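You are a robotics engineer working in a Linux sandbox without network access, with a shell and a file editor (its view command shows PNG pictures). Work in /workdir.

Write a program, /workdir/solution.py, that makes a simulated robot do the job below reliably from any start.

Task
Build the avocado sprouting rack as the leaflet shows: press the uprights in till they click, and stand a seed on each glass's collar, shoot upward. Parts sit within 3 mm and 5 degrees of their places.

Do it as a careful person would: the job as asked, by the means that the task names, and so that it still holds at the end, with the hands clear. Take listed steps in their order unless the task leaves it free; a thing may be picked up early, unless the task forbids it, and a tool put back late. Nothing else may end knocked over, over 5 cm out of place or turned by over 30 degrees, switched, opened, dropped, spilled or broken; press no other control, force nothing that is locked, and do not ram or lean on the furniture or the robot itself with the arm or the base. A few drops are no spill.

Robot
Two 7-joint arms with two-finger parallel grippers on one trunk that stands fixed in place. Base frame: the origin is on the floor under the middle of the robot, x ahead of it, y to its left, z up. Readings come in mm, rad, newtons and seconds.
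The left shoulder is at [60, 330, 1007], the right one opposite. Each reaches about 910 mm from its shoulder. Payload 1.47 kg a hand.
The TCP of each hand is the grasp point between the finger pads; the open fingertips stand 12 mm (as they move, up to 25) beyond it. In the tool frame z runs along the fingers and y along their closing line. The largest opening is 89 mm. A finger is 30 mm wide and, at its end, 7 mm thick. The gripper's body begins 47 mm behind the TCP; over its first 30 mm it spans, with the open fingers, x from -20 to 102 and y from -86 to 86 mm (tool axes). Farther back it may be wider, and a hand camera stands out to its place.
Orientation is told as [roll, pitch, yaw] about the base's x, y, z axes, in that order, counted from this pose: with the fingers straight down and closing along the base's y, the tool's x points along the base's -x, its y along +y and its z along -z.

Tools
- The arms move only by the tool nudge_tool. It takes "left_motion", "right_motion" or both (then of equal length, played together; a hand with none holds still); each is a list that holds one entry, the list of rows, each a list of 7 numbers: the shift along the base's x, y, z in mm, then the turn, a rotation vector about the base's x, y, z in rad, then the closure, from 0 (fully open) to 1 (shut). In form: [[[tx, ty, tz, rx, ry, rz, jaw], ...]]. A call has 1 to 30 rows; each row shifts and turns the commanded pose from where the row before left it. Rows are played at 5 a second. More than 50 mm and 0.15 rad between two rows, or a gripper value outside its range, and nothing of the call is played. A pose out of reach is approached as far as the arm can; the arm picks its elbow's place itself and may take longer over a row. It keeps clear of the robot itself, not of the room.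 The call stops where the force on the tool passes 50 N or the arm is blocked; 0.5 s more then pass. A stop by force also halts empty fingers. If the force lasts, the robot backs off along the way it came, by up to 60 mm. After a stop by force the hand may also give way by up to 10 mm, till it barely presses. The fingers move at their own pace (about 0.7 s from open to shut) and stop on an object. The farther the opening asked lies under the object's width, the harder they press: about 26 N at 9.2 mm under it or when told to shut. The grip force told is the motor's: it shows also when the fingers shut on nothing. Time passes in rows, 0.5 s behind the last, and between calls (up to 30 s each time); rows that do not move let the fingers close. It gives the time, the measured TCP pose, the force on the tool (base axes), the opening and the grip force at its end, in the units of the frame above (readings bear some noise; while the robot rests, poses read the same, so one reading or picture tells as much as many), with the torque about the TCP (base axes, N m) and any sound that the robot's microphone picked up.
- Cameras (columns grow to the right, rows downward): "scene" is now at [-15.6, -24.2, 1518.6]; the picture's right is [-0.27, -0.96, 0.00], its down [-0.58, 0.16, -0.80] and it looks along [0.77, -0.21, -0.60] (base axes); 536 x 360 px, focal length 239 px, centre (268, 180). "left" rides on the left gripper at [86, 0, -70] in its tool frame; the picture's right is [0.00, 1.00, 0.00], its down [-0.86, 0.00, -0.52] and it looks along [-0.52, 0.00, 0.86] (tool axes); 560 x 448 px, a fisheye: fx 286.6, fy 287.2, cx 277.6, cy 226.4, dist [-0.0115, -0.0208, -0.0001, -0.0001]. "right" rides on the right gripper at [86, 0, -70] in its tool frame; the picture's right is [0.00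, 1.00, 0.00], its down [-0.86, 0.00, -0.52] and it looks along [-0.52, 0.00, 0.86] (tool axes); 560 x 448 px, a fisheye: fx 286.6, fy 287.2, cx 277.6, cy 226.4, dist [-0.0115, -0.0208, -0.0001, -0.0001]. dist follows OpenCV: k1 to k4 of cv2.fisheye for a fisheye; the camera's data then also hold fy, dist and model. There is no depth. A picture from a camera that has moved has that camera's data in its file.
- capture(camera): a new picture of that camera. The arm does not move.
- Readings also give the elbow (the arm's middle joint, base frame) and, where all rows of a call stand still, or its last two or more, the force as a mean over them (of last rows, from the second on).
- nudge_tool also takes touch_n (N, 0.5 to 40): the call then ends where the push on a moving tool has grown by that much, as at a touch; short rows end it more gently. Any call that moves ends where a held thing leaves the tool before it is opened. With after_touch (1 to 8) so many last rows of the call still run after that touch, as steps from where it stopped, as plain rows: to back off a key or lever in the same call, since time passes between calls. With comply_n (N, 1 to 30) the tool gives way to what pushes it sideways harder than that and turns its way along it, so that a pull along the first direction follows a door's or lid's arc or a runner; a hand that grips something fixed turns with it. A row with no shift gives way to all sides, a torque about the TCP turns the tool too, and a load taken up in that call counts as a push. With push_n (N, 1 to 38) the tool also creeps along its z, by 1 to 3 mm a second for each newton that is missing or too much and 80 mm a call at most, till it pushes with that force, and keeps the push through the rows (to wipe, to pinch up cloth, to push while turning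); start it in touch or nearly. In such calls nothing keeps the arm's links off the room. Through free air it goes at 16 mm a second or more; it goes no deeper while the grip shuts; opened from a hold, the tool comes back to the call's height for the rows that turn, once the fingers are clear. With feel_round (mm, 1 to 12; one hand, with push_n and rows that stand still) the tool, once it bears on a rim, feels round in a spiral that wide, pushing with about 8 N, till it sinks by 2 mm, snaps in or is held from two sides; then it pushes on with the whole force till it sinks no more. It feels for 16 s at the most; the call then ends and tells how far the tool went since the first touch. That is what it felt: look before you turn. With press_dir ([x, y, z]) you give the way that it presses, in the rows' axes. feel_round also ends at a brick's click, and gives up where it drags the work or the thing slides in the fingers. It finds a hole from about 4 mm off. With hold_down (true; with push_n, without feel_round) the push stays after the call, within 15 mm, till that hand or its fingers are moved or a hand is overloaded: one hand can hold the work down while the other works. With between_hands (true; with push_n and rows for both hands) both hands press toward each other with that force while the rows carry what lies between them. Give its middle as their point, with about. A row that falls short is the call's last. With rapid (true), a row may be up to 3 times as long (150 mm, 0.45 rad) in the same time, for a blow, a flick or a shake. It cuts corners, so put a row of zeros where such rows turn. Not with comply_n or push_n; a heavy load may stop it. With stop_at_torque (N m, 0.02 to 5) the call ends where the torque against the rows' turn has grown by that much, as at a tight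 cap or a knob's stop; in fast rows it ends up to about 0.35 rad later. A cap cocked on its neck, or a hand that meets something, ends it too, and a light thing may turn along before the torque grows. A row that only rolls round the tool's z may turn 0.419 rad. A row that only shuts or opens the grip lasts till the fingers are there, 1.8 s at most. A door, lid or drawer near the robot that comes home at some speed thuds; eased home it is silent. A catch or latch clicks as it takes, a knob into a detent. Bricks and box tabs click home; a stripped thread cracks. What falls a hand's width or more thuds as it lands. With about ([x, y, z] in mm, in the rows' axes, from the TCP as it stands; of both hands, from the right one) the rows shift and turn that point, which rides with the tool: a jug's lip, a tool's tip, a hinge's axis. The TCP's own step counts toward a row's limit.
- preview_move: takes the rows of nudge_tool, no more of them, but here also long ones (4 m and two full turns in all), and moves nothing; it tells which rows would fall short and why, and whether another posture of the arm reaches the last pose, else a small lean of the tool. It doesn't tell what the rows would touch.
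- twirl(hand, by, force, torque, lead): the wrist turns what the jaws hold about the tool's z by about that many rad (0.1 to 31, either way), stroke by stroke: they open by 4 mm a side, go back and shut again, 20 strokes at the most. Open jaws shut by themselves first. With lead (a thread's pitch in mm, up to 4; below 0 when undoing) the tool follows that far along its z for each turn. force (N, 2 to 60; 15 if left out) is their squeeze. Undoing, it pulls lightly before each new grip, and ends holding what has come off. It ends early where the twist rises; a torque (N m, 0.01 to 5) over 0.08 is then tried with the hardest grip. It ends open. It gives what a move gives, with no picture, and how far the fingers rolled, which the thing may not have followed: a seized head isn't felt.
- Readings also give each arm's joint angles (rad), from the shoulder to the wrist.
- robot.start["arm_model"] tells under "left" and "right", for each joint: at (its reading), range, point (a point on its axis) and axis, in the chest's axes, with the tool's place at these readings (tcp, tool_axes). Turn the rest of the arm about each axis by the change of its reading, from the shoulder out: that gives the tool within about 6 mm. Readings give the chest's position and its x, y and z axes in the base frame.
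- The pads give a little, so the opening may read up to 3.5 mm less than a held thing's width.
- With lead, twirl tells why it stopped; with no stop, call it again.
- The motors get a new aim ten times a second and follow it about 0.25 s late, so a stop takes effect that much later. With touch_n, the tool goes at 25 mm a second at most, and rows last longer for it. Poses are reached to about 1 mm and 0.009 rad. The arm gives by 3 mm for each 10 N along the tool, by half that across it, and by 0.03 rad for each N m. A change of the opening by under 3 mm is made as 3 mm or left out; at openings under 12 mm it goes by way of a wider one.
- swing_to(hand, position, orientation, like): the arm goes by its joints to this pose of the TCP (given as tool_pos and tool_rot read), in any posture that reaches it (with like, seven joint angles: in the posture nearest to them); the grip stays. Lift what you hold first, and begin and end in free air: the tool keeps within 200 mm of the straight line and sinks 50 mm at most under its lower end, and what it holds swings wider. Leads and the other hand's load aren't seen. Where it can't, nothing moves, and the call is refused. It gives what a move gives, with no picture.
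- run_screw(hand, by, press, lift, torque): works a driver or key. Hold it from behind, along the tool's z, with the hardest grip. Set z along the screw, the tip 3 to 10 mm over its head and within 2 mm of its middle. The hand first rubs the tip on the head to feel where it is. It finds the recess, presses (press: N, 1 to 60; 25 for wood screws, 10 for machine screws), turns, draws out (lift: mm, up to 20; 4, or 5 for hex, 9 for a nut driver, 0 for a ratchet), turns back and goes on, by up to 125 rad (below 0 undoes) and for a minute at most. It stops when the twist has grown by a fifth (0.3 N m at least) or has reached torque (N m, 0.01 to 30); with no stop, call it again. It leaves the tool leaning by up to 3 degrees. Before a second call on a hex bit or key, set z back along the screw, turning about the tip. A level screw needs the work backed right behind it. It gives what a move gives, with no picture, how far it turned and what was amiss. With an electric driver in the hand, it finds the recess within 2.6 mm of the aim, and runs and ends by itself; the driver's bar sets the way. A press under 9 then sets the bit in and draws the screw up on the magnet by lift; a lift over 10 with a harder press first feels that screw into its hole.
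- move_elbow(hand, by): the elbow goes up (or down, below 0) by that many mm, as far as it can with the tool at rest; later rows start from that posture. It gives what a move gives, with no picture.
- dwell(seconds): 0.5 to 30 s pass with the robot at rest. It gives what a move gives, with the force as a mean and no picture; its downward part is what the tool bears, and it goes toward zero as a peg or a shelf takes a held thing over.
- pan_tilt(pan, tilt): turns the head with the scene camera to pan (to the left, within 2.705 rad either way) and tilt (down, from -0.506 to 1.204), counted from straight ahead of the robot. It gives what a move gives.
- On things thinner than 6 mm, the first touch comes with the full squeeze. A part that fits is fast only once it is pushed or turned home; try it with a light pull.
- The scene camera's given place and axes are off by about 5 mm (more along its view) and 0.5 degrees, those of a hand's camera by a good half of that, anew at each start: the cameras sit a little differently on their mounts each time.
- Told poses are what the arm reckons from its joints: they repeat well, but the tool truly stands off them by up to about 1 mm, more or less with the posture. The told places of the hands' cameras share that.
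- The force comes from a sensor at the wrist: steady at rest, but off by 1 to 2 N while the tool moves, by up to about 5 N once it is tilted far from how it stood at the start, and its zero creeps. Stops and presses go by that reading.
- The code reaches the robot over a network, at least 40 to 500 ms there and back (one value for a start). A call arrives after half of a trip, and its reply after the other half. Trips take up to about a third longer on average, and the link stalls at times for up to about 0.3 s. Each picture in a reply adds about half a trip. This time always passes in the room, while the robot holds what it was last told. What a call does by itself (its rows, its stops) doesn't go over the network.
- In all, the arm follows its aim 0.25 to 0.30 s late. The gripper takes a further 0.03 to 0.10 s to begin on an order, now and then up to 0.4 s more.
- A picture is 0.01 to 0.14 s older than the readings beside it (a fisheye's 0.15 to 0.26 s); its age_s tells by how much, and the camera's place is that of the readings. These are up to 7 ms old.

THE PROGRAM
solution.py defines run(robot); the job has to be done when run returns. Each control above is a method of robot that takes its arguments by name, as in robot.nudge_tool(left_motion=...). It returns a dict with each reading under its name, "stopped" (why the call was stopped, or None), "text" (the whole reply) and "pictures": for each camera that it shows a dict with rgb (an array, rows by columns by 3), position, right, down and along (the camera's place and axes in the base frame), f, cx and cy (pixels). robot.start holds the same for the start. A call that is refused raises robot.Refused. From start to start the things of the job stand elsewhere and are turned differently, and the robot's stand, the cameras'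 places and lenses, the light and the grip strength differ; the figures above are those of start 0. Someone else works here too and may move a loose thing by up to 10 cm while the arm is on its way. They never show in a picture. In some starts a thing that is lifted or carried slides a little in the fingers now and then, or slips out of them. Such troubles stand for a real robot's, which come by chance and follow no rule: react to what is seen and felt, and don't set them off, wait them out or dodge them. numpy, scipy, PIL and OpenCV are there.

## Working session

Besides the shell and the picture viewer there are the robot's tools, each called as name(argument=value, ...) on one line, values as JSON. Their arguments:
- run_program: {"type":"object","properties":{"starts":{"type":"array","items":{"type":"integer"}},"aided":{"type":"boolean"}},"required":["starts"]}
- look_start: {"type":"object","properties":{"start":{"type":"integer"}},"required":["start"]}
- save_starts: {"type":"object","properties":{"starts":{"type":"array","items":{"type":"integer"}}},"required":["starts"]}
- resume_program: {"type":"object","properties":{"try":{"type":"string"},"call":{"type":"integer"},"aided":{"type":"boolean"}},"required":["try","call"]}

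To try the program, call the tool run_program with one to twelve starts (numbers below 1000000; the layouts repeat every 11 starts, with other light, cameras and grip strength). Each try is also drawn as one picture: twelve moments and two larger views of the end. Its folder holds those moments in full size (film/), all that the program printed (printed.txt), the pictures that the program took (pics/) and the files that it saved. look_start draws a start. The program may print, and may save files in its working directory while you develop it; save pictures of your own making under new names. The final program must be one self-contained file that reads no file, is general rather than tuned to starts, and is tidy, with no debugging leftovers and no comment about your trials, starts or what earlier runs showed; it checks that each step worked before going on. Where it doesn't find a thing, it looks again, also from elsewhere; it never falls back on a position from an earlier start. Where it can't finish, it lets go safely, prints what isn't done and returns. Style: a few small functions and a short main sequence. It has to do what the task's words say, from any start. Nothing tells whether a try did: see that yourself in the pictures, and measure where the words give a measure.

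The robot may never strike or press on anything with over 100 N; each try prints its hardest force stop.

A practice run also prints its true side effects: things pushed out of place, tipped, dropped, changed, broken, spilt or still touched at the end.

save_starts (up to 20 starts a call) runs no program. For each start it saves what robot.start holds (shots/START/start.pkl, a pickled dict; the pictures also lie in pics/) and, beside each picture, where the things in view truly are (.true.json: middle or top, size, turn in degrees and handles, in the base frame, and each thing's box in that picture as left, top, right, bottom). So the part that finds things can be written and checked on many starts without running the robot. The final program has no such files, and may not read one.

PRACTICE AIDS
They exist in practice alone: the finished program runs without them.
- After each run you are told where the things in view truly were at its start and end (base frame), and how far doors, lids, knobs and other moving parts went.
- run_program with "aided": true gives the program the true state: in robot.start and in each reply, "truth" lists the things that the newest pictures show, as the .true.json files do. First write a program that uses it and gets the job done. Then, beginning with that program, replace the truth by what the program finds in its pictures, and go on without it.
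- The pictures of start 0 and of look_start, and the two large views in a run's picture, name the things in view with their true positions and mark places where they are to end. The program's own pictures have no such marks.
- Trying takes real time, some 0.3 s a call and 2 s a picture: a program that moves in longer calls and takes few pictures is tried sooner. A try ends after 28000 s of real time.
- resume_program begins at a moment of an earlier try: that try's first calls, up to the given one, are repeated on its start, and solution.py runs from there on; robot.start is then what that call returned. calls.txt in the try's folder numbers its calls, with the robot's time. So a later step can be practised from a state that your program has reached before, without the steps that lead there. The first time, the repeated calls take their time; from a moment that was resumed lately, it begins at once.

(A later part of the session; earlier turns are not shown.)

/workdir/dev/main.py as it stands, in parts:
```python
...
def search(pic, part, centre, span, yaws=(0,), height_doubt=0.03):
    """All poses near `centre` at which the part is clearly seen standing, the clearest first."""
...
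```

```bash
cd /workdir; python3 - <<'E'
import glob,re,collections
C=collections.Counter(); N=collections.Counter(); S=collections.Counter()
for f in sorted(glob.glob('runs/*/log.txt')):
    t=open(f).read()
    for blk in t.split('=== ')[1:]:
        p=blk.split()[0]
        if 'PICK' in blk: N[p]+=1
        if 'left the tool' in blk: C[p]+=1
        m=re.search(r'slid \[([^\]]*)\]',blk)
        if m and max(abs(float(x)) for x in m.group(1).split())>3: S[p]+=1
print('picks',N,'\nslip-outs',C,'\nslides',S)
E
cat dev/drop.py; cat dev/tip.py; grep -l "SOUGHT collar" runs/*/log.txt; grep -h -A1 "SOUGHT collar" runs/*/log.txt | grep SOUGHT | cut -c1-140
```

```text
picks Counter({'glass': 212, 'collar': 188, 'seed': 160, 'upright': 124, 'rail': 62}) 
slip-outs Counter({'seed': 6, 'glass': 5, 'upright': 2, 'rail': 1}) 
slides Counter({'upright': 24, 'glass': 9, 'collar': 4, 'seed': 2})

import pickle as _pk
np.set_printoptions(suppress=True, linewidth=200, precision=0)
_N = {'rail': 'rack rail', 'upright': 'rack upright', 'glass': 'sprouting glass', 'collar': 'seed collar', 'seed': 'sprouted seed'}
def run(robot):
    job = Job(robot); rng = np.random.default_rng(int(robot.start['right_tool_pos'][0] * 10))
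    for arm in job.arms: arm.swing_home()
    job.find_base()
    for arm in job.arms: job.find_rack(arm.calibrate(job.view(arm, 40 * arm.sign, 20)))
    job.survey(STEPS)
    def truth():
        T = robot.capture(camera='scene').get('truth'); return T
    def snap(tag):
        out = []
        for pair in VIEWS[:2]:
            for arm, (x, y) in zip(job.arms, pair):
                p = job.view(arm, x, y); p.update(tool=arm.tool, opening=arm.opening, side=arm.side, rgb=p['rgb'].astype(np.uint8)); out.append(p)
        for arm in job.arms: job.make_room(arm)
        _pk.dump(dict(pics=out, truth=truth(), base=job.base), open(tag + '.pkl', 'wb'))
    for part in (COLLAR, SEED, GLASS, UPRIGHT):
        while job.loose[part]:
            seat = part.seats[len(job.loose[part]) - 1]
            index, arm, lean, pose, goal = job.plan(part, seat); job.make_room(arm)
            try: pose = job.pick(arm, part, pose, grip_on(part, lean))
            except Trouble as t:
                print(part.name, t); del job.loose[part][index]; arm.let_go(part); continue
            del job.loose[part][index]
            play, z0 = arm.play, arm.tool[2, 3]; info = {}
            def dropping(steps, **o):
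                k = int(rng.integers(1, 5)) if rng.random() < 0.6 else int(rng.integers(4, max(5, len(steps) - 4))); info['k'] = k, len(steps), np.sum(steps[:k], 0)[:3]
                rows = [[*map(float, s), 1.0 if i < k else float(1 - (part.width + 14) / 88.8)] for i, s in enumerate(steps[:min(30, k + 4)])]
                r = robot.nudge_tool(**{arm.side + '_motion': [rows]}); arm.note(r); arm.aim = arm.tool[:3, 3].copy(); arm.closure = rows[-1][-1]; info['t'] = 'thud' in r['text']
            arm.play = dropping
            try: job.travel(arm, job.base @ frame((0, part.stage, part.entry + 30)) @ goal @ arm.grip)
            except Trouble: pass
            arm.play = play; arm.let_go(part); job.travel(arm, arm.home, opening=60); robot.dwell(seconds=2)
            T = [t for t in truth() if t['name'] == _N[part.name]]
            print(part.name, pose[:2, 3], info['k'], '|', ' '.join(f"{np.array(t['centre'])}t{t['tilt']}" for t in T))
        if part in (SEED, UPRIGHT): snap('after_' + part.name)
    print(T[0])

def _test(robot):
    job = Job(robot); rng = np.random.default_rng(int(robot.start['right_tool_pos'][0] * 10) + _SEED)
    for arm in job.arms: arm.swing(arm.home)
    job.get_bearings()
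    job.survey()
    def tip_over(part):
        index, arm, grip, pose, goal, _ = job.plan(part, job.open[part][0]); job.park(job.other(arm))
        job.travel(arm, up(part.top - part.low + 10) @ pose @ grip, opening=part.width + 18); job.last_pose = job.loose[part].pop(index)
        try:
            pose = job.pick(arm, part, pose, grip)
            if _EDGE and part is UPRIGHT:
                spot = [(0, 0, 20), (70, -85, 0), (200, 10, 0)][rng.integers(3)]
                to = up(2) @ job.base @ level(spot, yaw_of(pose) - yaw_of(job.base) + rng.uniform(-25, 25)) @ part.laid(frame(turn=(0, -48, 0)))
                job.travel(arm, arm.within_reach(up(10) @ to @ arm.grip)); arm.lower((to @ arm.grip)[2, 3] - 8, 2, 2); arm.set_fingers(15)
                robot.dwell(seconds=2)
                return
            stage = job.base @ frame((0, part.stage, part.entry + 30)) @ goal
            k = rng.uniform(0, 1) if rng.random() < 0.6 else rng.uniform(0, 0.15)
            to = level(pose[:3, 3] * (1 - k) + stage[:3, 3] * k, yaw_of(pose))
            to[2, 3] = job.highest(to, to, part.radius + 10) + 15 + rng.uniform(0, 30)
            turn = (rng.uniform(-12, 12), rng.choice([-1, 1]) * rng.uniform(*_TILT), 0) if part is not RAIL else (0, 0, 0)
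            job.travel(arm, arm.within_reach(to @ up(part.top / 2) @ frame(turn=turn) @ up(-part.top / 2) @ arm.grip))
        finally:
            job.release(arm, part); robot.dwell(seconds=2); job.park(arm)
    for part in STEPS:
        for k in range(_TIPS.get(part.name, 0)):
            robot.w('#### TIP', part.name, robot.n)
            try: tip_over(part)
            except Trouble as t: print('tip:', t)
            for _ in range(5):
                if len(job.loose[part]) == len(job.open[part]): break
                try: job.retrieve(part)
                except Trouble as t: print('T:', t); [job.park(a) for a in job.arms]
                except Unfinished as t: print('U:', t); return
            else: print('gave up', part.name); return
            if part is not UPRIGHT and part is not RAIL and len(job.open[part]) > 1:
                try: job.fit_part(part)
                except Trouble as t: print('F:', t); [job.park(a) for a in job.arms]
        if part.name in _BUILD: job.build(part)
        else: break
runs/026_start11/log.txt
runs/029_start30/log.txt
runs/036_start45/log.txt
runs/045_start55/log.txt
SOUGHT collar call 307 cpu 2139 err [ 2.5 -0.4  1. ] tilt 4.3/0 true [593.0, -26.0, 767.0] yaw -77.0
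SOUGHT collar call 325 cpu 2197 err [ 2.2 -0.7  1. ] tilt 6.0/0 true [791.0, -173.0, 763.0] yaw -98.0
SOUGHT collar call 174 cpu 92 err [-0.6 -0.5  0.4] tilt 4.2/0 true [652.0, -329.0, 763.0] yaw -90.0
SOUGHT collar call 227 cpu 253 err [0.2 0.2 0.5] tilt 4.8/0 true [581.0, -245.0, 763.0] yaw -88.0
SOUGHT collar call 266 cpu 324 err [-0.2  0.8  0.3] tilt 4.9/0 true [633.0, -189.0, 763.0] yaw -89.0
SOUGHT collar call 180 cpu 87 err [ 0.  -0.2  2.6] tilt 8.6/0 true [598.0, -231.0, 763.0] yaw -98.0
```

```bash
cd /workdir && cp dev/main.py dev/main_v9.py && wc dev/main.py && awk 'length>120{print FILENAME": "FNR}' dev/main.py; python3 -m pyflakes dev/main.py 2>&1 | head; sed -n 1,330p dev/main.py
```

```text
 1090  7138 55384 dev/main.py
python3.13: No module named pyflakes
"""Builds the avocado sprouting rack: two uprights, the rail, then four glasses, collars and seeds.

Every part is found and measured by fitting its outline to the pictures. Poses are 4 x 4 matrices
in mm; a part's frame has its origin at its foot, z up and y along the line that the fingers close on.
"""
from collections import namedtuple
from contextlib import suppress
from dataclasses import dataclass, replace
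from itertools import product

import cv2
import numpy as np
from scipy.spatial.distance import cdist
from scipy.spatial.transform import Rotation


class Trouble(Exception):
    """A step did not go as planned, but may be tried again."""


class Unfinished(Exception):
    """The job cannot be finished."""


# ---------------------------------------------------------------- geometry

def frame(position=(0, 0, 0), turn=(0, 0, 0)):
    pose = np.eye(4)
    pose[:3, :3] = Rotation.from_rotvec(turn, degrees=True).as_matrix()
    pose[:3, 3] = position
    return pose


def level(position=(0, 0, 0), yaw=0.0):
    return frame(position, (0, 0, yaw))


def up(height):
    return frame((0, 0, height))


def hand(lean):
    """A hand that points down, leaning forward by `lean` degrees, with its camera in front."""
    return frame(turn=(0, -lean, 0)) @ FLIP


def carry(pose, points):
    return np.asarray(points, float) @ pose[:3, :3].T + pose[:3, 3]


def yaw_of(pose):
    return np.degrees(np.arctan2(pose[1, 0], pose[0, 0]))


def tilt_of(pose):
    return np.degrees(np.arccos(np.clip(pose[2, 2], -1, 1)))


def levelled(pose):
    return level(pose[:3, 3], yaw_of(pose))


def apart(a, b):
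    """Horizontal distance of two poses."""
    return np.linalg.norm(a[:2, 3] - b[:2, 3])


def unit(v):
    return v / np.linalg.norm(v, axis=-1, keepdims=True)


def grid(xs, ys, zs):
    return np.array([(x, y, z) for x in xs for y in ys for z in zs], float)


def ring(radius, z, x=0.0):
    angle = np.linspace(0, 2 * np.pi, 40, endpoint=False)
    return np.c_[x + radius * np.cos(angle), radius * np.sin(angle), np.full(40, z)]


inv = np.linalg.inv
FLIP = frame(turn=(180, 0, 0))


# ---------------------------------------------------------------- the parts

# A convex shape, and the mix of red, green and blue that rises from its inside to its outside (ANY: any change).
Outline = namedtuple('Outline', 'points rise solid', defaults=[False])
ANY, RED, CYAN, GREY = np.array([(0, 0, 0), (1, 0, 0), (0, 1, 1), (1 / 3, 1 / 3, 1 / 3)])
UNGREEN, UNBROWN, UNLEAFY = np.array([(2.5, -2.5, 0), (-0.85, 0, 1), (0.5, -1.5, 1)])
UNWALNUT, UNPURPLE, UNRUSTY = np.array([(-0.2, 0.5, 0.4), (-1.6, 3.4, -1.6), (-1.6, 2.6, -0.8)])
HOLES, SLOTS = (-105, -35, 35, 105), (-150, 150)


@dataclass(eq=False)
class Part:
    name: str
    outlines: list          # what shows of it on the table
    bulk: np.ndarray        # points on its upper side, for keeping clear of it
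    seats: tuple            # where it belongs, in the frame of the rack's base
    on: 'Part' = None       # the part that it is lined up with
    in_hand: list = None    # what shows of it in the fingers, if that differs
    in_rack: list = None    # what shows of it in its seat, if that differs
    fallen: list = None     # what shows of it however it lies, if that differs
    tilts: tuple = ()       # the tilts about its x and y at which it may come to rest when it falls
    entry: float = 0        # how far it sinks from meeting the rack to its seat
    short: float = 4        # how far above its seat a touch still counts as home
    width: float = 0        # between the finger pads
    hold: float = 0         # height at which the pads hold it
    low: float = 0          # height of the lowest corner of the fingers
    lean: int = 10          # least lean of the hand
    stage: float = 70       # how far in front of its seat it is measured in the fingers
    rest: float = 0         # height of its foot over the table as it is laid out
    round: bool = True
    snug: bool = False      # whether it fits so closely that it may catch on the rim

    def __post_init__(self):
        self.in_hand = self.in_hand or self.outlines
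        self.in_rack = self.in_rack or self.outlines
        self.fallen = self.fallen or self.outlines
        self.top, self.radius = self.bulk[:, 2].max(), np.hypot(*self.bulk[:, :2].T).max()

    def body(self, pose):
        return carry(pose, np.r_[self.bulk, self.bulk * (1, 1, 0)] * 1.05)

    def turns(self):
        """The turns about its own axis that leave it the same."""
        return [level(yaw=yaw) for yaw in range(0, 360, 10 if self.round else 180)]

    def lowest(self, pose):
        return carry(pose, np.vstack([(0, 0, 0), *(outline.points for outline in self.fallen)]))[:, 2].min()

    def laid(self, turn):
        """Its pose when it lies turned by `turn` on a level surface, with its middle over the origin."""
        pose = turn @ up(-self.top / 2)
        return up(-self.lowest(pose)) @ pose

    def postures(self):
        """The ways in which it may have come to rest."""
        step = min(450 / max(self.radius, self.top / 2), 20)
        for tilt in ((0, 0), *self.tilts):
            for yaw in np.arange(0, 360 if any(tilt) else 1 if self.round else 180, step):
                yield self.laid(level(yaw=yaw) @ frame(turn=(*tilt, 0)))


def moved(outlines, pose):
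    return [outline._replace(points=carry(pose, outline.points)) for outline in outlines]


def board(width, top, hole, slot_x, slot_y):
    """Outlines and bulk of a board with four round holes and two slots."""
    outlines = [Outline(grid((-172, 172), (-width / 2, width / 2), [top]), ANY)]
    outlines += [Outline(ring(hole / 2, top, x), RED) for x in HOLES]
    outlines += [Outline(grid((x - slot_x / 2, x + slot_x / 2), (-slot_y / 2, slot_y / 2), [top]), RED) for x in SLOTS]
    return outlines, grid(np.linspace(-172, 172, 39), np.linspace(-width / 2, width / 2, 9), [top])


def plate(rise):
    """Outlines of an upright: its foot tab, its body and its head tab."""
    blocks = (18, (0, 12)), (28, (12, 62)), (13, (62, 81))
    return [Outline(grid((-half, half), (-6, 6), heights), rise, True) for half, heights in blocks]


def turned(*profile):
    """Points of a round body with the given (radius, height) profile."""
    return np.vstack([ring(radius, z) for radius, z in profile])


def seats(places, height, yaw=0):
    return tuple(level((x, 0, height), yaw) for x in places)


GLASS_RIM = Outline(ring(21, 104), UNGREEN)
SHOOT = Outline(turned((1.5, 43), (2.4, 55), (0.4, 62)), UNLEAFY)
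EGG = Outline(turned((8, 1), (14, 7), (16.8, 13), (17.7, 19), (16.8, 26), (14, 34), (9, 41)), UNBROWN)

BASE = Part('base', *board(96, 20, 44, 12.5, 36.5), seats([0], 0), round=False)
UPRIGHT = Part('upright', plate(UNWALNUT),
               np.r_[grid((-28, -20, 20, 28), (-6, 6), [62]), grid((-13, -4, 4, 13), (-6, 6), [81])],
               seats(SLOTS, 8, 90), BASE, fallen=plate(UNPURPLE), tilts=((45, 0), (90, 0), (0, 90)),
               entry=12, short=8, width=12, hold=52, low=24, stage=-12, rest=6, round=False, snug=True)
RAIL = Part('rail', *board(58, 12, 45, 13.5, 28), seats([0], 70), BASE,
            entry=19, width=58, hold=6, low=1, lean=0, stage=105, round=False)
GLASS = Part('glass', [GLASS_RIM, Outline(turned((21, 0), (21, 104)), UNGREEN)], ring(21, 104), seats(HOLES, 7), RAIL,
             in_hand=[GLASS_RIM, Outline(ring(16.3, 4), -CYAN)], in_rack=[GLASS_RIM],
             fallen=[Outline(turned((19.7, 0), (19.7, 104)), UNGREEN)], tilts=((50, 0), (90, 0)),
             entry=75, short=6, width=42, hold=94, low=79, lean=38, snug=True)
COLLAR = Part('collar', [Outline(ring(24.5, 19), -GREY), Outline(ring(6, 6), GREY)], ring(24.5, 19),
              seats(HOLES, 103), GLASS,
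              in_hand=[Outline(ring(r, z), ANY) for r, z in ((24.5, 19), (21, 19), (12.3, 6), (6, 6))],
              fallen=[Outline(turned((24.5, 8), (24.5, 19)), -GREY), Outline(ring(21, 19), GREY)],
              tilts=((25, 0), (50, 0), (90, 0)), entry=8, short=5, width=49, hold=16.5, low=2)
SEED = Part('seed', [EGG], turned((18, 25), (10, 42), (6, 62))[::2], seats(HOLES, 109), COLLAR,
            in_rack=[EGG, SHOOT], fallen=[EGG._replace(rise=UNRUSTY), SHOOT], tilts=((50, 0), (100, 0)),
            entry=13, short=11, width=36, hold=19, low=12.5)
STEPS = (UPRIGHT, RAIL, GLASS, COLLAR, SEED)
# What still shows of the base and the uprights once the rail is on: the base's edge and the two head tabs.
TAB = Outline(grid((-13, 13), (-6, 6), (74, 81)), UNWALNUT)
LANDMARKS = [BASE.outlines[0], *(moved([TAB], seat)[0] for seat in UPRIGHT.seats)]


# ---------------------------------------------------------------- seeing

def project(pic, points):
    rays = np.asarray(points, float) - pic['position']
    x, y, z = rays @ pic['right'], rays @ pic['down'], rays @ pic['along']
    spread = 1 / z
    if 'dist' in pic:
        radius = np.hypot(x, y) + 1e-9
        angle = np.arctan2(radius, z)
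        spread = angle * np.polyval([*pic['dist'][::-1], 1], angle ** 2) / radius
    return np.stack([pic['cx'] + pic['f'] * x * spread, pic['cy'] + pic.get('fy', pic['f']) * y * spread], -1)


def colours(pic, points):
    pixels = project(pic, points).astype(np.float32)
    return cv2.remap(pic['rgb'], pixels[..., 0], pixels[..., 1], cv2.INTER_LINEAR)


def shifted(pic, motion):
    """The same picture with its camera moved."""
    axes = {name: motion[:3, :3] @ pic[name] for name in ('right', 'down', 'along')}
    return {**pic, **axes, 'position': carry(motion, pic['position'])}


def silhouette(points, eye):
    """Corners of a convex shape as seen from `eye`, and the outward direction of each side."""
    rays = points - eye
    axis = unit(unit(rays).mean(0))
    across = unit(np.cross(axis, (0.6, 0.8, 0.01)))
    flat = rays @ np.c_[across, np.cross(axis, across)] / (rays @ axis)[:, None]
    corners = points[cv2.convexHull(flat.astype(np.float32), returnPoints=False)[:, 0]]
    outward = unit(np.cross(corners - eye, np.roll(corners, -1, 0) - eye))
    return corners, outward * -np.sign(outward @ axis)[:, None]


def hidden(points, bodies, eye, margin):
    result = np.zeros(len(points), bool)
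    for body in bodies:
        result |= ((points - eye) @ silhouette(body, eye)[1].T < margin).all(1)
    return result


def edge_points(outlines, pose, eye):
    """Points along the outlines, with their outward directions and colour mixes."""
    rows = []
    for outline in outlines:
        corners, outward = silhouette(carry(pose, outline.points), eye)
        sides = np.roll(corners, -1, 0) - corners
        lengths = np.linalg.norm(sides, axis=1)
        ends = np.cumsum(lengths)
        run = np.arange(1, ends[-1], 2.0)
        side = np.searchsorted(ends, run)
        points = corners[side] + sides[side] * (1 - (ends[side] - run) / lengths[side])[:, None]
        others = [carry(pose, o.points) for o in outlines if o.solid and o is not outline]
        shown = ~hidden(points, others, eye, 0.3)
        rows.append(np.c_[points, outward[side], np.tile(outline.rise, (len(run), 1))][shown])
    return np.hsplit(np.vstack(rows), 3)


def in_view(pic, points):
    u, v = project(pic, points).T
    inside = (np.hypot(u - pic['cx'], v - pic['cy']) < 275) & (v > 8) & (v < 0.87 * len(pic['rgb']))
    return inside & ~hidden(points, pic['blockers'], pic['position'], 1.5)


def contrast(inner, outer, rise):
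    change = np.where(rise.any(-1), ((outer - inner) * rise).sum(-1), np.linalg.norm(outer - inner, axis=-1) * 0.7)
    return change / (inner.mean(-1) + outer.mean(-1) + 40)


def edge_offsets(pic, points, outward, rise, reach):
    """For each point: how many pixels outward the best edge lies, its contrast, and a pixel's size in mm."""
    pixel = np.linalg.norm(points - pic['position'], axis=1, keepdims=True) / pic['f']
    steps = np.arange(-reach - 1.5, reach + 1.6, 0.5)
    sideways = np.cross(outward, unit(points - pic['position'])) * pixel
    lines = points[:, None] + (outward * pixel)[:, None] * steps[:, None]
    rgb = sum(colours(pic, lines + k * sideways[:, None]) for k in (-1.5, 0, 1.5)) / 3
    strength, steps = contrast(rgb[:, :-4], rgb[:, 4:], rise[:, None]), steps[2:-2]
    best = 1 + (strength * (1 - 0.5 * (steps / (reach + 1)) ** 2))[:, 1:-1].argmax(1)
    before, peak, after = (strength[np.arange(len(points)), best + k] for k in (-1, 0, 1))
    between = np.clip(0.25 * (after - before) / np.maximum(2 * peak - before - after, 1e-6), -0.5, 0.5)
    return steps[best] + between, peak, pixel


def fit(pics, outlines, guess, slack, reaches=(10, 7, 5, 3, 2, 2)):
    """Draws `guess` onto the edges in the pictures; `slack` is its doubt along and about its own axes.

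    Returns the pose and the share of the outline that lies on an edge.
    """
    stiffness = np.asarray(slack, float) ** -2
    axes, change = guess[:3, :3], np.zeros(6)
    for reach in reaches:
        pose, rows = guess @ frame(change[:3], change[3:]), []
        for pic in pics:
            points, outward, rise = edge_points(outlines, pose, pic['position'])
            shown = in_view(pic, points)
            if shown.sum() >= 12:
                points, outward = points[shown], outward[shown]
                offsets, peaks, pixel = edge_offsets(pic, points, outward, rise[shown], reach)
                lever = np.radians(np.cross(points - pose[:3, 3], outward))
                rows.append(np.c_[outward @ axes / pixel, lever @ axes / pixel, offsets, peaks])
        if not rows:
            return guess, 0.0
        rows = np.vstack(rows)
        effect, offsets, clear, step = rows[:, :6], rows[:, 6], np.clip(rows[:, 7] / 0.07, 0, 1), np.zeros(6)
        for scale in (reach, reach / 2, reach / 4):
            misses = offsets - effect @ step
            weighted = effect.T * clear ** 2 / (1 + (misses / scale) ** 2) ** 2
            step = np.linalg.solve(weighted @ effect + np.diag(stiffness), weighted @ offsets - stiffness * change)
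        change += step
    return guess @ frame(change[:3], change[3:]), np.mean(clear * (np.abs(misses) < 1))


def best_fit(pics, outlines, guesses, slack):
    return max((fit(pics, outlines, guess, slack) for guess in guesses), key=lambda found: found[1])


def best_in_cell(pic, outlines, pose, step):
    """Score and pose of the best match among the shifts of `pose` by up to 30 mm."""
    shifts = grid(*[np.arange(step / 2 - 30, 30, step)] * 2, [0])
    points, outward, rise = edge_points(outlines, pose, pic['position'])
    some = np.linspace(0, len(points) - 1, 70).astype(int)
    inner, outer = (colours(pic, shifts[:, None] + (points + k * step * outward)[some]) for k in (-0.7, 0.7))
    scores = np.clip(contrast(inner, outer, rise[some]), -0.05, 0.15).mean(1)
    return scores.max(), frame(shifts[scores.argmax()]) @ pose


def candidates(pic, part, outlines, postures, centre, span):
    """(score, pose) of rough matches of the given postures within `span` of the point `centre`."""
```

```bash
cd /workdir && sed -n 330,720p dev/main.py
```

```text
    """(score, pose) of rough matches of the given postures within `span` of the point `centre`."""
    cells, step = np.arange(30 - span, span, 60), 6 if part.radius > 100 else 4
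    scored = [best_in_cell(pic, outlines, frame(cell) @ posture, step)
              for cell in centre + grid(cells, cells, [0]) for posture in postures]
    return [s for s in scored if s[0] > 0.03]


def distinct(scored, spacing):
    """The poses of (score, pose) pairs, best first, without those that lie close to a better one."""
    kept = []
    for _, pose in sorted(scored, key=lambda s: -s[0]):
        if all(apart(pose, other) > spacing for other in kept):
            kept.append(pose)
    return kept


def in_sight(pics, outlines, pose):
    """A factor for the share of a fit, which falls below one where little of the outline shows."""
    shown = np.mean([in_view(pic, edge_points(outlines, pose, pic['position'])[0]).mean() for pic in pics])
    return min(1, shown / 0.6)


def filled(pics, part, pose):
    """The share of a fallen part's outline from which its own colour goes on to its middle."""
    marks, middle = [], carry(pose, (0, 0, part.top / 2))
    for pic in pics:
        points, outward, rise = edge_points(part.fallen, pose, pic['position'])

        def mean_colour(way, first, last):
            return colours(pic, points[:, None] + way[:, None] * np.linspace(first, last, 5)[:, None]).mean(1)

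        outer = mean_colour(outward, 2, 5)
        weakest = np.min([contrast(mean_colour(middle - points, k, k + 0.3), outer, rise) for k in (0.1, 0.45)], 0)
        marks += list(np.clip(weakest / 0.04, 0, 1)[in_view(pic, points) & (rise == rise[0]).all(1)])
    return np.mean(marks) if marks else 0.0


def search(pic, part, centre, span, yaws=(0,), height_doubt=0.03):
    """All poses near `centre` at which the part is clearly seen standing, the clearest first."""
    found, rough = [], candidates(pic, part, part.outlines, [level(yaw=yaw) for yaw in yaws], centre, span)
    for guess in distinct(rough, 12)[:12]:
        pose, share = fit([pic], part.outlines, guess, (8, 8, height_doubt, 0.2, 0.2, 0.01 if part.round else 5))
        found.append((share * in_sight([pic], part.outlines, pose), levelled(pose)))
    return distinct([f for f in found if f[0] > 0.6], part.radius)


def search_fallen(pics, part, centre, others, lost_at):
    """(score, pose) of the best matches of the part in any posture near `centre`, leaving out the poses `others`.

    Where its two ends look alike, the lower one, or the one nearer to the pose `lost_at`, counts as its foot.
    """
    middle = up(part.top / 2)
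    outlines, bodies = moved(part.fallen, inv(middle)), [part.body(pose) for pose in others]
    heights = (0, 16, max(part.seats[0][2, 3], 70))
    postures = [up(height) @ posture @ middle for height in heights for posture in part.postures()]
    rough = [c for pic in pics for c in candidates(pic, part, outlines, postures, centre, 150)
             if all(np.linalg.norm((c[1] - other @ middle)[:3, 3]) > 25 for other in others)]
    rough.sort(key=lambda c: -c[0])
    pics = [{**pic, 'blockers': pic['blockers'] + bodies} for pic in pics]
    slack = np.array([10, 10, 10, 15, 15, 0.01 if part.round else 15])
    for place in distinct(rough[:3000], 25)[:10]:
        pose, _ = best_fit(pics, outlines, [guess for _, guess in rough if apart(guess, place) < 20][:30], slack)
        either_way = [fit(pics, outlines, pose @ turn, slack / 5) for turn in (up(0), FLIP)]
        pose, share = max(((pose @ inv(middle), share) for pose, share in either_way),
                          key=lambda f: f[1] + 0.04 * f[0][2, 2] - 0.0007 * apart(f[0], lost_at))
        if part.lowest(pose) > centre[2] - 10:
            yield share * in_sight(pics, part.fallen, pose) * filled(pics, part, pose) ** 3, pose


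# ---------------------------------------------------------------- the arms

FULL_OPENING = 88.8
HOUSING = grid((-30, 40), (-62, 62), (-40, -120))
# Points on the underside of the hand's body, its wrist and its camera, in the tool frame.
UNDERSIDE = np.vstack([grid((-20, 8, 35), np.linspace(-55, 55, 9), [-47]),
                       grid([-55], (-30, 0, 30), (-85, -125, -165, -205)), grid((75, 105), (-15, 15), [-55])])


def tip(opening):
    """How far the fingertips stand beyond the TCP."""
    return np.sqrt(54.7 ** 2 - (opening / 2 - 9) ** 2) - 29.7


def fingers(opening):
    """The two fingers with their links, as convex bodies in the tool frame."""
    end, knuckle = tip(opening), (55 + 0.38 * opening, -33 - 0.27 * opening)
    one = np.r_[grid((-15, 0, 15), (opening / 2, opening / 2 + 7), (end, end - 20, end - 45)),
                grid((-15, 0, 15), [opening / 2 + 13], (end - 9, end - 22)),
                grid((-15, 0, 15), [opening / 2 + 19], [end - 40]),
                grid((-15, 0, 15), knuckle[:1], knuckle[1:])]
    return [one, one * (1, -1, 1)]


def room(points, obstacles):
    """How far the points stay, sideways, from all obstacle points that are as high as they are."""
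    near = obstacles[cdist(obstacles[:, :2], points[:1, :2])[:, 0] < 280]
    return cdist(points[:, :2], near[:, :2])[points[:, 2:] < near[:, 2] + 1].min(initial=np.inf)


def grip_on(part, lean, ahead=None):
    """Pose of the tool in the frame of the part that it holds, with the fingertips `ahead` of the held spot."""
    if ahead is None:
        ahead = (part.hold - part.low - 15 * np.sin(np.radians(lean))) / np.cos(np.radians(lean))
    return up(part.hold) @ hand(lean) @ up(ahead - tip(part.width))


class Arm:
    def __init__(self, robot, side):
        self.robot, self.side, self.sign = robot, side, 1 if side == 'left' else -1
        self.shoulder = np.array([60, 330 * self.sign, 1007.0])
        self.home = level((400, 470 * self.sign, 1020)) @ hand(10)
        self.part = None                # what it holds
        self.taken = self.grip = None   # the tool's pose in that part's frame: as it was taken, and as last measured
        self.closure, self.clicks = 0.0, 0
        self.note(robot.start)
        self.camera = carry(inv(self.tool), robot.start['pictures'][side]['position'])
        self.aim = self.tool[:3, 3].copy()

    def note(self, reply):
        turn = Rotation.from_euler('xyz', reply[self.side + '_tool_rot']).as_rotvec(degrees=True)
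        self.tool = frame(reply[self.side + '_tool_pos'], turn) @ frame(turn=(0, 180, 0))
        self.force = np.array(reply[self.side + '_ft_force'])
        self.opening = reply[self.side + '_gripper_width']
        self.clicks += any('heard' in line and ('snap' in line or 'click' in line)
                           for line in reply.get('text', '').splitlines())

    def reaches(self, tool, spare=20):
        wrist = carry(tool, (0, 0, -247)) - self.shoulder
        along = wrist @ tool[:3, 2]
        return np.hypot(along, np.sqrt(wrist @ wrist - along ** 2) - 76) < 648 - spare

    def within_reach(self, tool, spare=5):
        """The tool pose, drawn toward the shoulder as far as the arm needs."""
        while not self.reaches(tool, spare):
            tool = frame(unit(self.shoulder - tool[:3, 3]) * (2, 2, 0)) @ tool
        return tool

    def bearing(self, pose):
        return np.degrees(np.arctan2(*(pose[:3, 3] - self.shoulder)[1::-1]))

    def plain(self, tool):
        """The easiest orientation of the hand at the place of `tool`."""
        return level(tool[:3, 3], self.bearing(tool)) @ hand(10)

    def askew(self, tool):
        """How far the hand's heading is turned from the line that leads away from the shoulder."""
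        return abs((np.degrees(np.arctan2(tool[0, 1], -tool[1, 1])) - self.bearing(tool) + 180) % 360 - 180)

    def swing(self, tool):
        """Goes to a tool pose by its joints, in the posture nearest to the working one, or else in a straight line."""
        angles = Rotation.from_matrix((tool @ frame(turn=(0, 180, 0)))[:3, :3]).as_euler('xyz')
        try:
            reply = self.robot.swing_to(hand=self.side, position=tool[:3, 3].tolist(), orientation=angles.tolist(),
                                        like=[0, 0, 0, 1.9, 0, 1.3, 0])
        except self.robot.Refused:
            return self.move(tool)
        self.note(reply)
        self.aim = self.tool[:3, 3].copy()
        if reply['stopped']:
            raise Trouble(f'the {self.side} arm was {reply["stopped"]}')

    def play(self, steps, **options):
        """Plays rows of shift and turn; returns why they were stopped, if they were."""
        for first in range(0, len(steps), 30):
            rows = np.array(steps[first:first + 30], float)
            motion = [[[*row, self.closure] for row in rows.tolist()]]
            reply = self.robot.nudge_tool(**{self.side + '_motion': motion}, **options)
            self.note(reply)
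            if reply['stopped'] or 'out of reach' in reply['text']:
                sideways = np.abs(rows[:, :2]).sum() > 0
                self.aim = np.r_[self.tool[:2, 3] if sideways else self.aim[:2], self.tool[2, 3]]
                return reply['stopped']
            self.aim = self.aim + rows[:, :3].sum(0)
        return None

    def move(self, *tools, opening=None, pace=35):
        """Moves through free air by way of the given tool poses and comes to rest."""
        if opening is not None:
            self.closure = float(1 - opening / FULL_OPENING)
        steps, place, axes = [], self.aim, self.tool[:3, :3]
        for tool in tools:
            shift, turn = tool[:3, 3] - place, Rotation.from_matrix(tool[:3, :3] @ axes.T).as_rotvec()
            count = int(max(np.linalg.norm(shift) / pace, np.linalg.norm(turn) / 0.11)) + 1
            steps += [np.r_[shift, turn] / count] * count
            place, axes = tool[:3, 3], tool[:3, :3]
        stopped = self.play(steps + [np.zeros(6)] * 2)
        miss = self.tool[:3, 3] - place
        self.aim = place + miss * (0.25 if np.linalg.norm(miss) < 2 else 1)
        if stopped or np.linalg.norm(miss) > 5:
            raise Trouble(f'the {self.side} arm was {stopped or "kept from its aim"}')

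    def shift(self, shift, pace, rests=0, **options):
        count = int(np.linalg.norm(shift) / pace) + 1
        return self.play([np.r_[shift, 0, 0, 0] / count] * count + [np.zeros(6)] * rests, **options)

    def lower(self, height, pace, force):
        """Goes straight down to the given height of the TCP; returns whether a touch ended it."""
        return bool(self.shift((0, 0, height - self.aim[2]), pace, 2, touch_n=force))

    def set_fingers(self, opening):
        self.closure = float(1 - opening / FULL_OPENING)
        self.play([np.zeros(6)])

    def holds(self):
        return self.part is not None and -4 < self.opening - self.part.width < 2

    def check_held(self):
        if not self.holds():
            raise Trouble(f'the {self.part.name} is not in the fingers')

    def take(self, part, pose, grip):
        """Shuts the fingers on the part at `pose`; along their closing line they centre it and square it up."""
        self.set_fingers(0)
        error = inv(pose @ grip) @ self.tool
        turn = Rotation.from_matrix(error[:3, :3]).as_rotvec(degrees=True)
        self.part = part
        self.taken = self.grip = grip @ frame(error[:3, 3] * (1, 0, 1), turn * (0, 1, 0))
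        self.check_held()

    def let_go(self, part):
        """Opens the fingers and lifts them clear of the part."""
        self.set_fingers(max(self.opening, part.width + 10))
        self.part = None
        self.shift((0, 0, part.top - part.low + 20), 20, 2)

    def finger_bodies(self):
        return [carry(self.tool, body) for body in fingers(self.opening)]

    def look(self):
        pic = picture(self.robot, self.side)
        return {**pic, 'position': carry(self.tool, self.camera), 'blockers': self.finger_bodies()}

    def calibrate(self, pic):
        """Learns the camera's true place from where its own open fingertips show; returns the corrected picture."""
        end, half = tip(self.opening) - 1.9, self.opening / 2
        pads = [Outline(grid((-14, 15), (s * half, s * (half + 7.4)), (end - 20, end)), GREY) for s in (1, -1)]
        guesses = [self.tool @ frame(shift) for shift in grid((-6, 0, 6), (-6, 0, 6), (-12, -6, 0, 6, 12))]
        seen, share = best_fit([{**pic, 'blockers': []}], pads, guesses, (5, 5, 5, 0.01, 0.01, 0.01))
        if share < 0.4:
            raise Trouble(f'the {self.side} camera does not show its fingers')
        error = self.tool[:3, 3] - seen[:3, 3]
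        self.camera += error @ self.tool[:3, :3]
        return shifted(pic, frame(error))


def picture(robot, camera):
    pic = robot.capture(camera=camera)['pictures'][camera]
    vectors = {name: np.array(pic[name], float) for name in ('position', 'right', 'down', 'along')}
    return {**pic, **vectors, 'rgb': np.asarray(pic['rgb'], np.float32), 'blockers': []}


# ---------------------------------------------------------------- the job

TABLE_HEIGHTS = (754, 739, 769, 724, 784)
# Where to look from, in the base's frame (x along it to the left, y toward the robot).
VIEWS = (((270, 30), (-280, 10)), ((150, 90), (-150, 90)))
# Where to seek a part that has gone missing, the three views of each such place, and where to stand it up.
PLACES = ((0, 20), (260, 20), (-260, 20), (130, -130), (-130, -130), (400, -60), (-400, -60))
GLANCES = ((-80, 10), (80, 10), (0, 100))
SPOTS = np.r_[grid((0, 110, -110), (110, -90), [0]), grid((0, 70, -70), [0], [20])]
# Small offsets from the seat for successive attempts at setting a part in: along, across, and a twist of its ends.
NUDGES = ((0, 0, 0), (0, 0, 0.5), (0, 0, -0.5), (0.9, 0, 0), (-0.9, 0, 0), (0, 0.9, 0), (0, -0.9, 0))
# Hops round the aim, for a part that stands on the rim of its hole.
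HOPS = np.array([(0, 0, 0), (-1, 0, 0), (-0.5, 0.9, 0), (-0.5, -0.9, 0), (0.5, 0.9, 0), (0.5, -0.9, 0), (1, 0, 0)])
# Ways in which a part may have shifted in the fingers: forward and down in mm, and its tilt in degrees.
SLIDES = [frame((x, 0, z), (0, tilt, 0)) for x, z, tilt in grid((0, -2, 2), (0, -4, -8, -12), (0, -3, 3, -6, 6, -9, 9))]


class Job:
    def __init__(self, robot):
        self.robot = robot
        self.arms = [Arm(robot, 'left'), Arm(robot, 'right')]
        self.base = None
        self.loose = {part: [] for part in STEPS}
        self.open = {part: list(part.seats) for part in STEPS}
        self.built = [(BASE, BASE.seats[0])]
        self.last_pose = None           # of the part that was last handled
        self.tried = []                 # poses at which missing parts were believed to be
        self.cramped = []               # poses of parts that left the fingers no room

    # -- keeping clear

    def obstacles(self, but=None):
        things = [(part, self.base @ seat) for part, seat in self.built]
        things += [(part, pose) for part in STEPS for pose in self.loose[part]]
        return np.vstack([carry(pose, part.bulk) for part, pose in things if pose is not but])

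    def highest(self, start, end, radius):
        """The highest point of anything within `radius` of the way between two poses."""
        points = self.obstacles()
        way = np.linspace(start[:2, 3], end[:2, 3], 25)
        return points[cdist(points[:, :2], way).min(1) < radius, 2].max(initial=self.base[2, 3])

    def travel(self, arm, tool, opening=None):
        """Goes up, across and down to a tool pose, with the hand and what it holds above everything on the way."""
        height = self.highest(arm.tool, tool, 110) + 45
        if arm.part:
            spare = 18 + 0.14 * arm.part.radius
            height = max(height, self.highest(arm.tool, tool, arm.part.radius + 30) + spare + arm.grip[2, 3])
        way = [arm.within_reach(up(max(0, height - pose[2, 3])) @ pose) for pose in (arm.tool, tool)]
        if opening is not None and way[0][2, 3] > arm.tool[2, 3]:
            arm.move(way.pop(0))
        arm.move(*way, tool, opening=opening)

    def rise(self, arm):
        """Lifts the hand high above everything and turns it back to a plain posture there."""
        top = self.overhead(arm, arm.tool)
        arm.move(arm.within_reach(up(np.clip(top[2, 3] - arm.tool[2, 3], 0, 90)) @ arm.tool), top)
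        arm.swing(self.overhead(arm, arm.plain(top)))

    def overhead(self, arm, tool, spare=70):
        """The tool pose high above everything, with enough reach to spare for turning the hand."""
        return arm.within_reach(up(self.base[2, 3] + 260 - tool[2, 3]) @ tool, spare)

    def swoop(self, arm, tool, opening=None):
        """Like `travel`, for a hand that has to turn far: it swings round high up and feels its way down."""
        self.rise(arm)
        arm.swing(self.overhead(arm, arm.plain(tool)))
        arm.swing(self.overhead(arm, tool))
        clear = up(max(0, self.highest(tool, tool, 110) + 70 - tool[2, 3])) @ tool
        arm.move(self.overhead(arm, tool, 5), arm.within_reach(clear), opening=opening)
        if stopped := arm.shift(tool[:3, 3] - arm.aim, 5, touch_n=6):
            raise Trouble(f'the {arm.side} arm was {stopped}')
        arm.move(tool)

    def other(self, arm):
        return self.arms[arm is self.arms[0]]

    def nearer_arm(self, point):
        """The arm on whose side a point of the base's frame lies."""
        return self.arms[int(carry(self.base, point)[1] < 0)]

    def park(self, arm):
        """Brings the arm home, out of the way, and unwinds its joints."""
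        if self.base is not None and apart(arm.tool, arm.home) > 20:
            with suppress(Trouble):
                self.travel(arm, arm.home, opening=60)
            arm.swing(arm.home)

    def park_both(self):
        for arm in self.arms:
            with suppress(Trouble):
                self.park(arm)

    # -- finding things

    def find_base(self):
        for pan, tilt in ((0, 0.75), (0.25, 0.6), (-0.25, 0.6)):
            self.robot.pan_tilt(pan=pan, tilt=tilt)
            pic = picture(self.robot, 'scene')
            for height in TABLE_HEIGHTS:
                found = search(pic, BASE, np.array([700, 0, height]), 240, np.arange(66, 115, 3), 2)
                if found:
                    self.base = found[0]
                    return
        raise Unfinished("the rack's base was not found")

    def view(self, arm, x, y):
        """Takes a picture straight down from above the point (x, y) of the base's frame."""
        self.park(self.other(arm))
        tool = arm.within_reach(self.base @ level((x, y, 250), -90) @ hand(31))
        self.travel(arm, tool, opening=None if arm.part else FULL_OPENING)
        return arm.look()

    def find_rack(self, pic):
        """Fixes the base's place from the rack's upper board in a picture taken above it."""
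        upper, seat = [(part, seat) for part, seat in self.built if part in (BASE, RAIL)][-1]
        for lift in (0, 12, -12, 24, -24):
            centre = carry(self.base @ seat, (0, 0, lift))
            found = search(pic, upper, centre, 120, yaw_of(self.base) + np.arange(-15, 16, 3), 8)
            if found:
                self.base = found[0] @ inv(seat)
                return
        raise Trouble('the rack was not found from close by')

    def calibrate(self, arm):
        """Looks at the base with a hand's camera, which learns its own place; returns the base's height as seen."""
        for x, y in ((40, 20), (0, 70), (90, -20)):
            with suppress(Trouble):
                self.find_rack(arm.calibrate(self.view(arm, x * arm.sign, y)))
                return self.base[2, 3]
        raise Unfinished(f"the {arm.side} camera does not show the rack's base and the fingers")

    def get_bearings(self):
        """Finds the rack's base with the head's camera and then, closely, with the camera of each hand."""
        self.find_base()
        height = np.mean([self.calibrate(arm) for arm in self.arms])
        self.base = level((*self.base[:2, 3], height), yaw_of(self.base))

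    def lying_about(self, pic, part):
        """The loose parts of one kind that the picture shows."""
```

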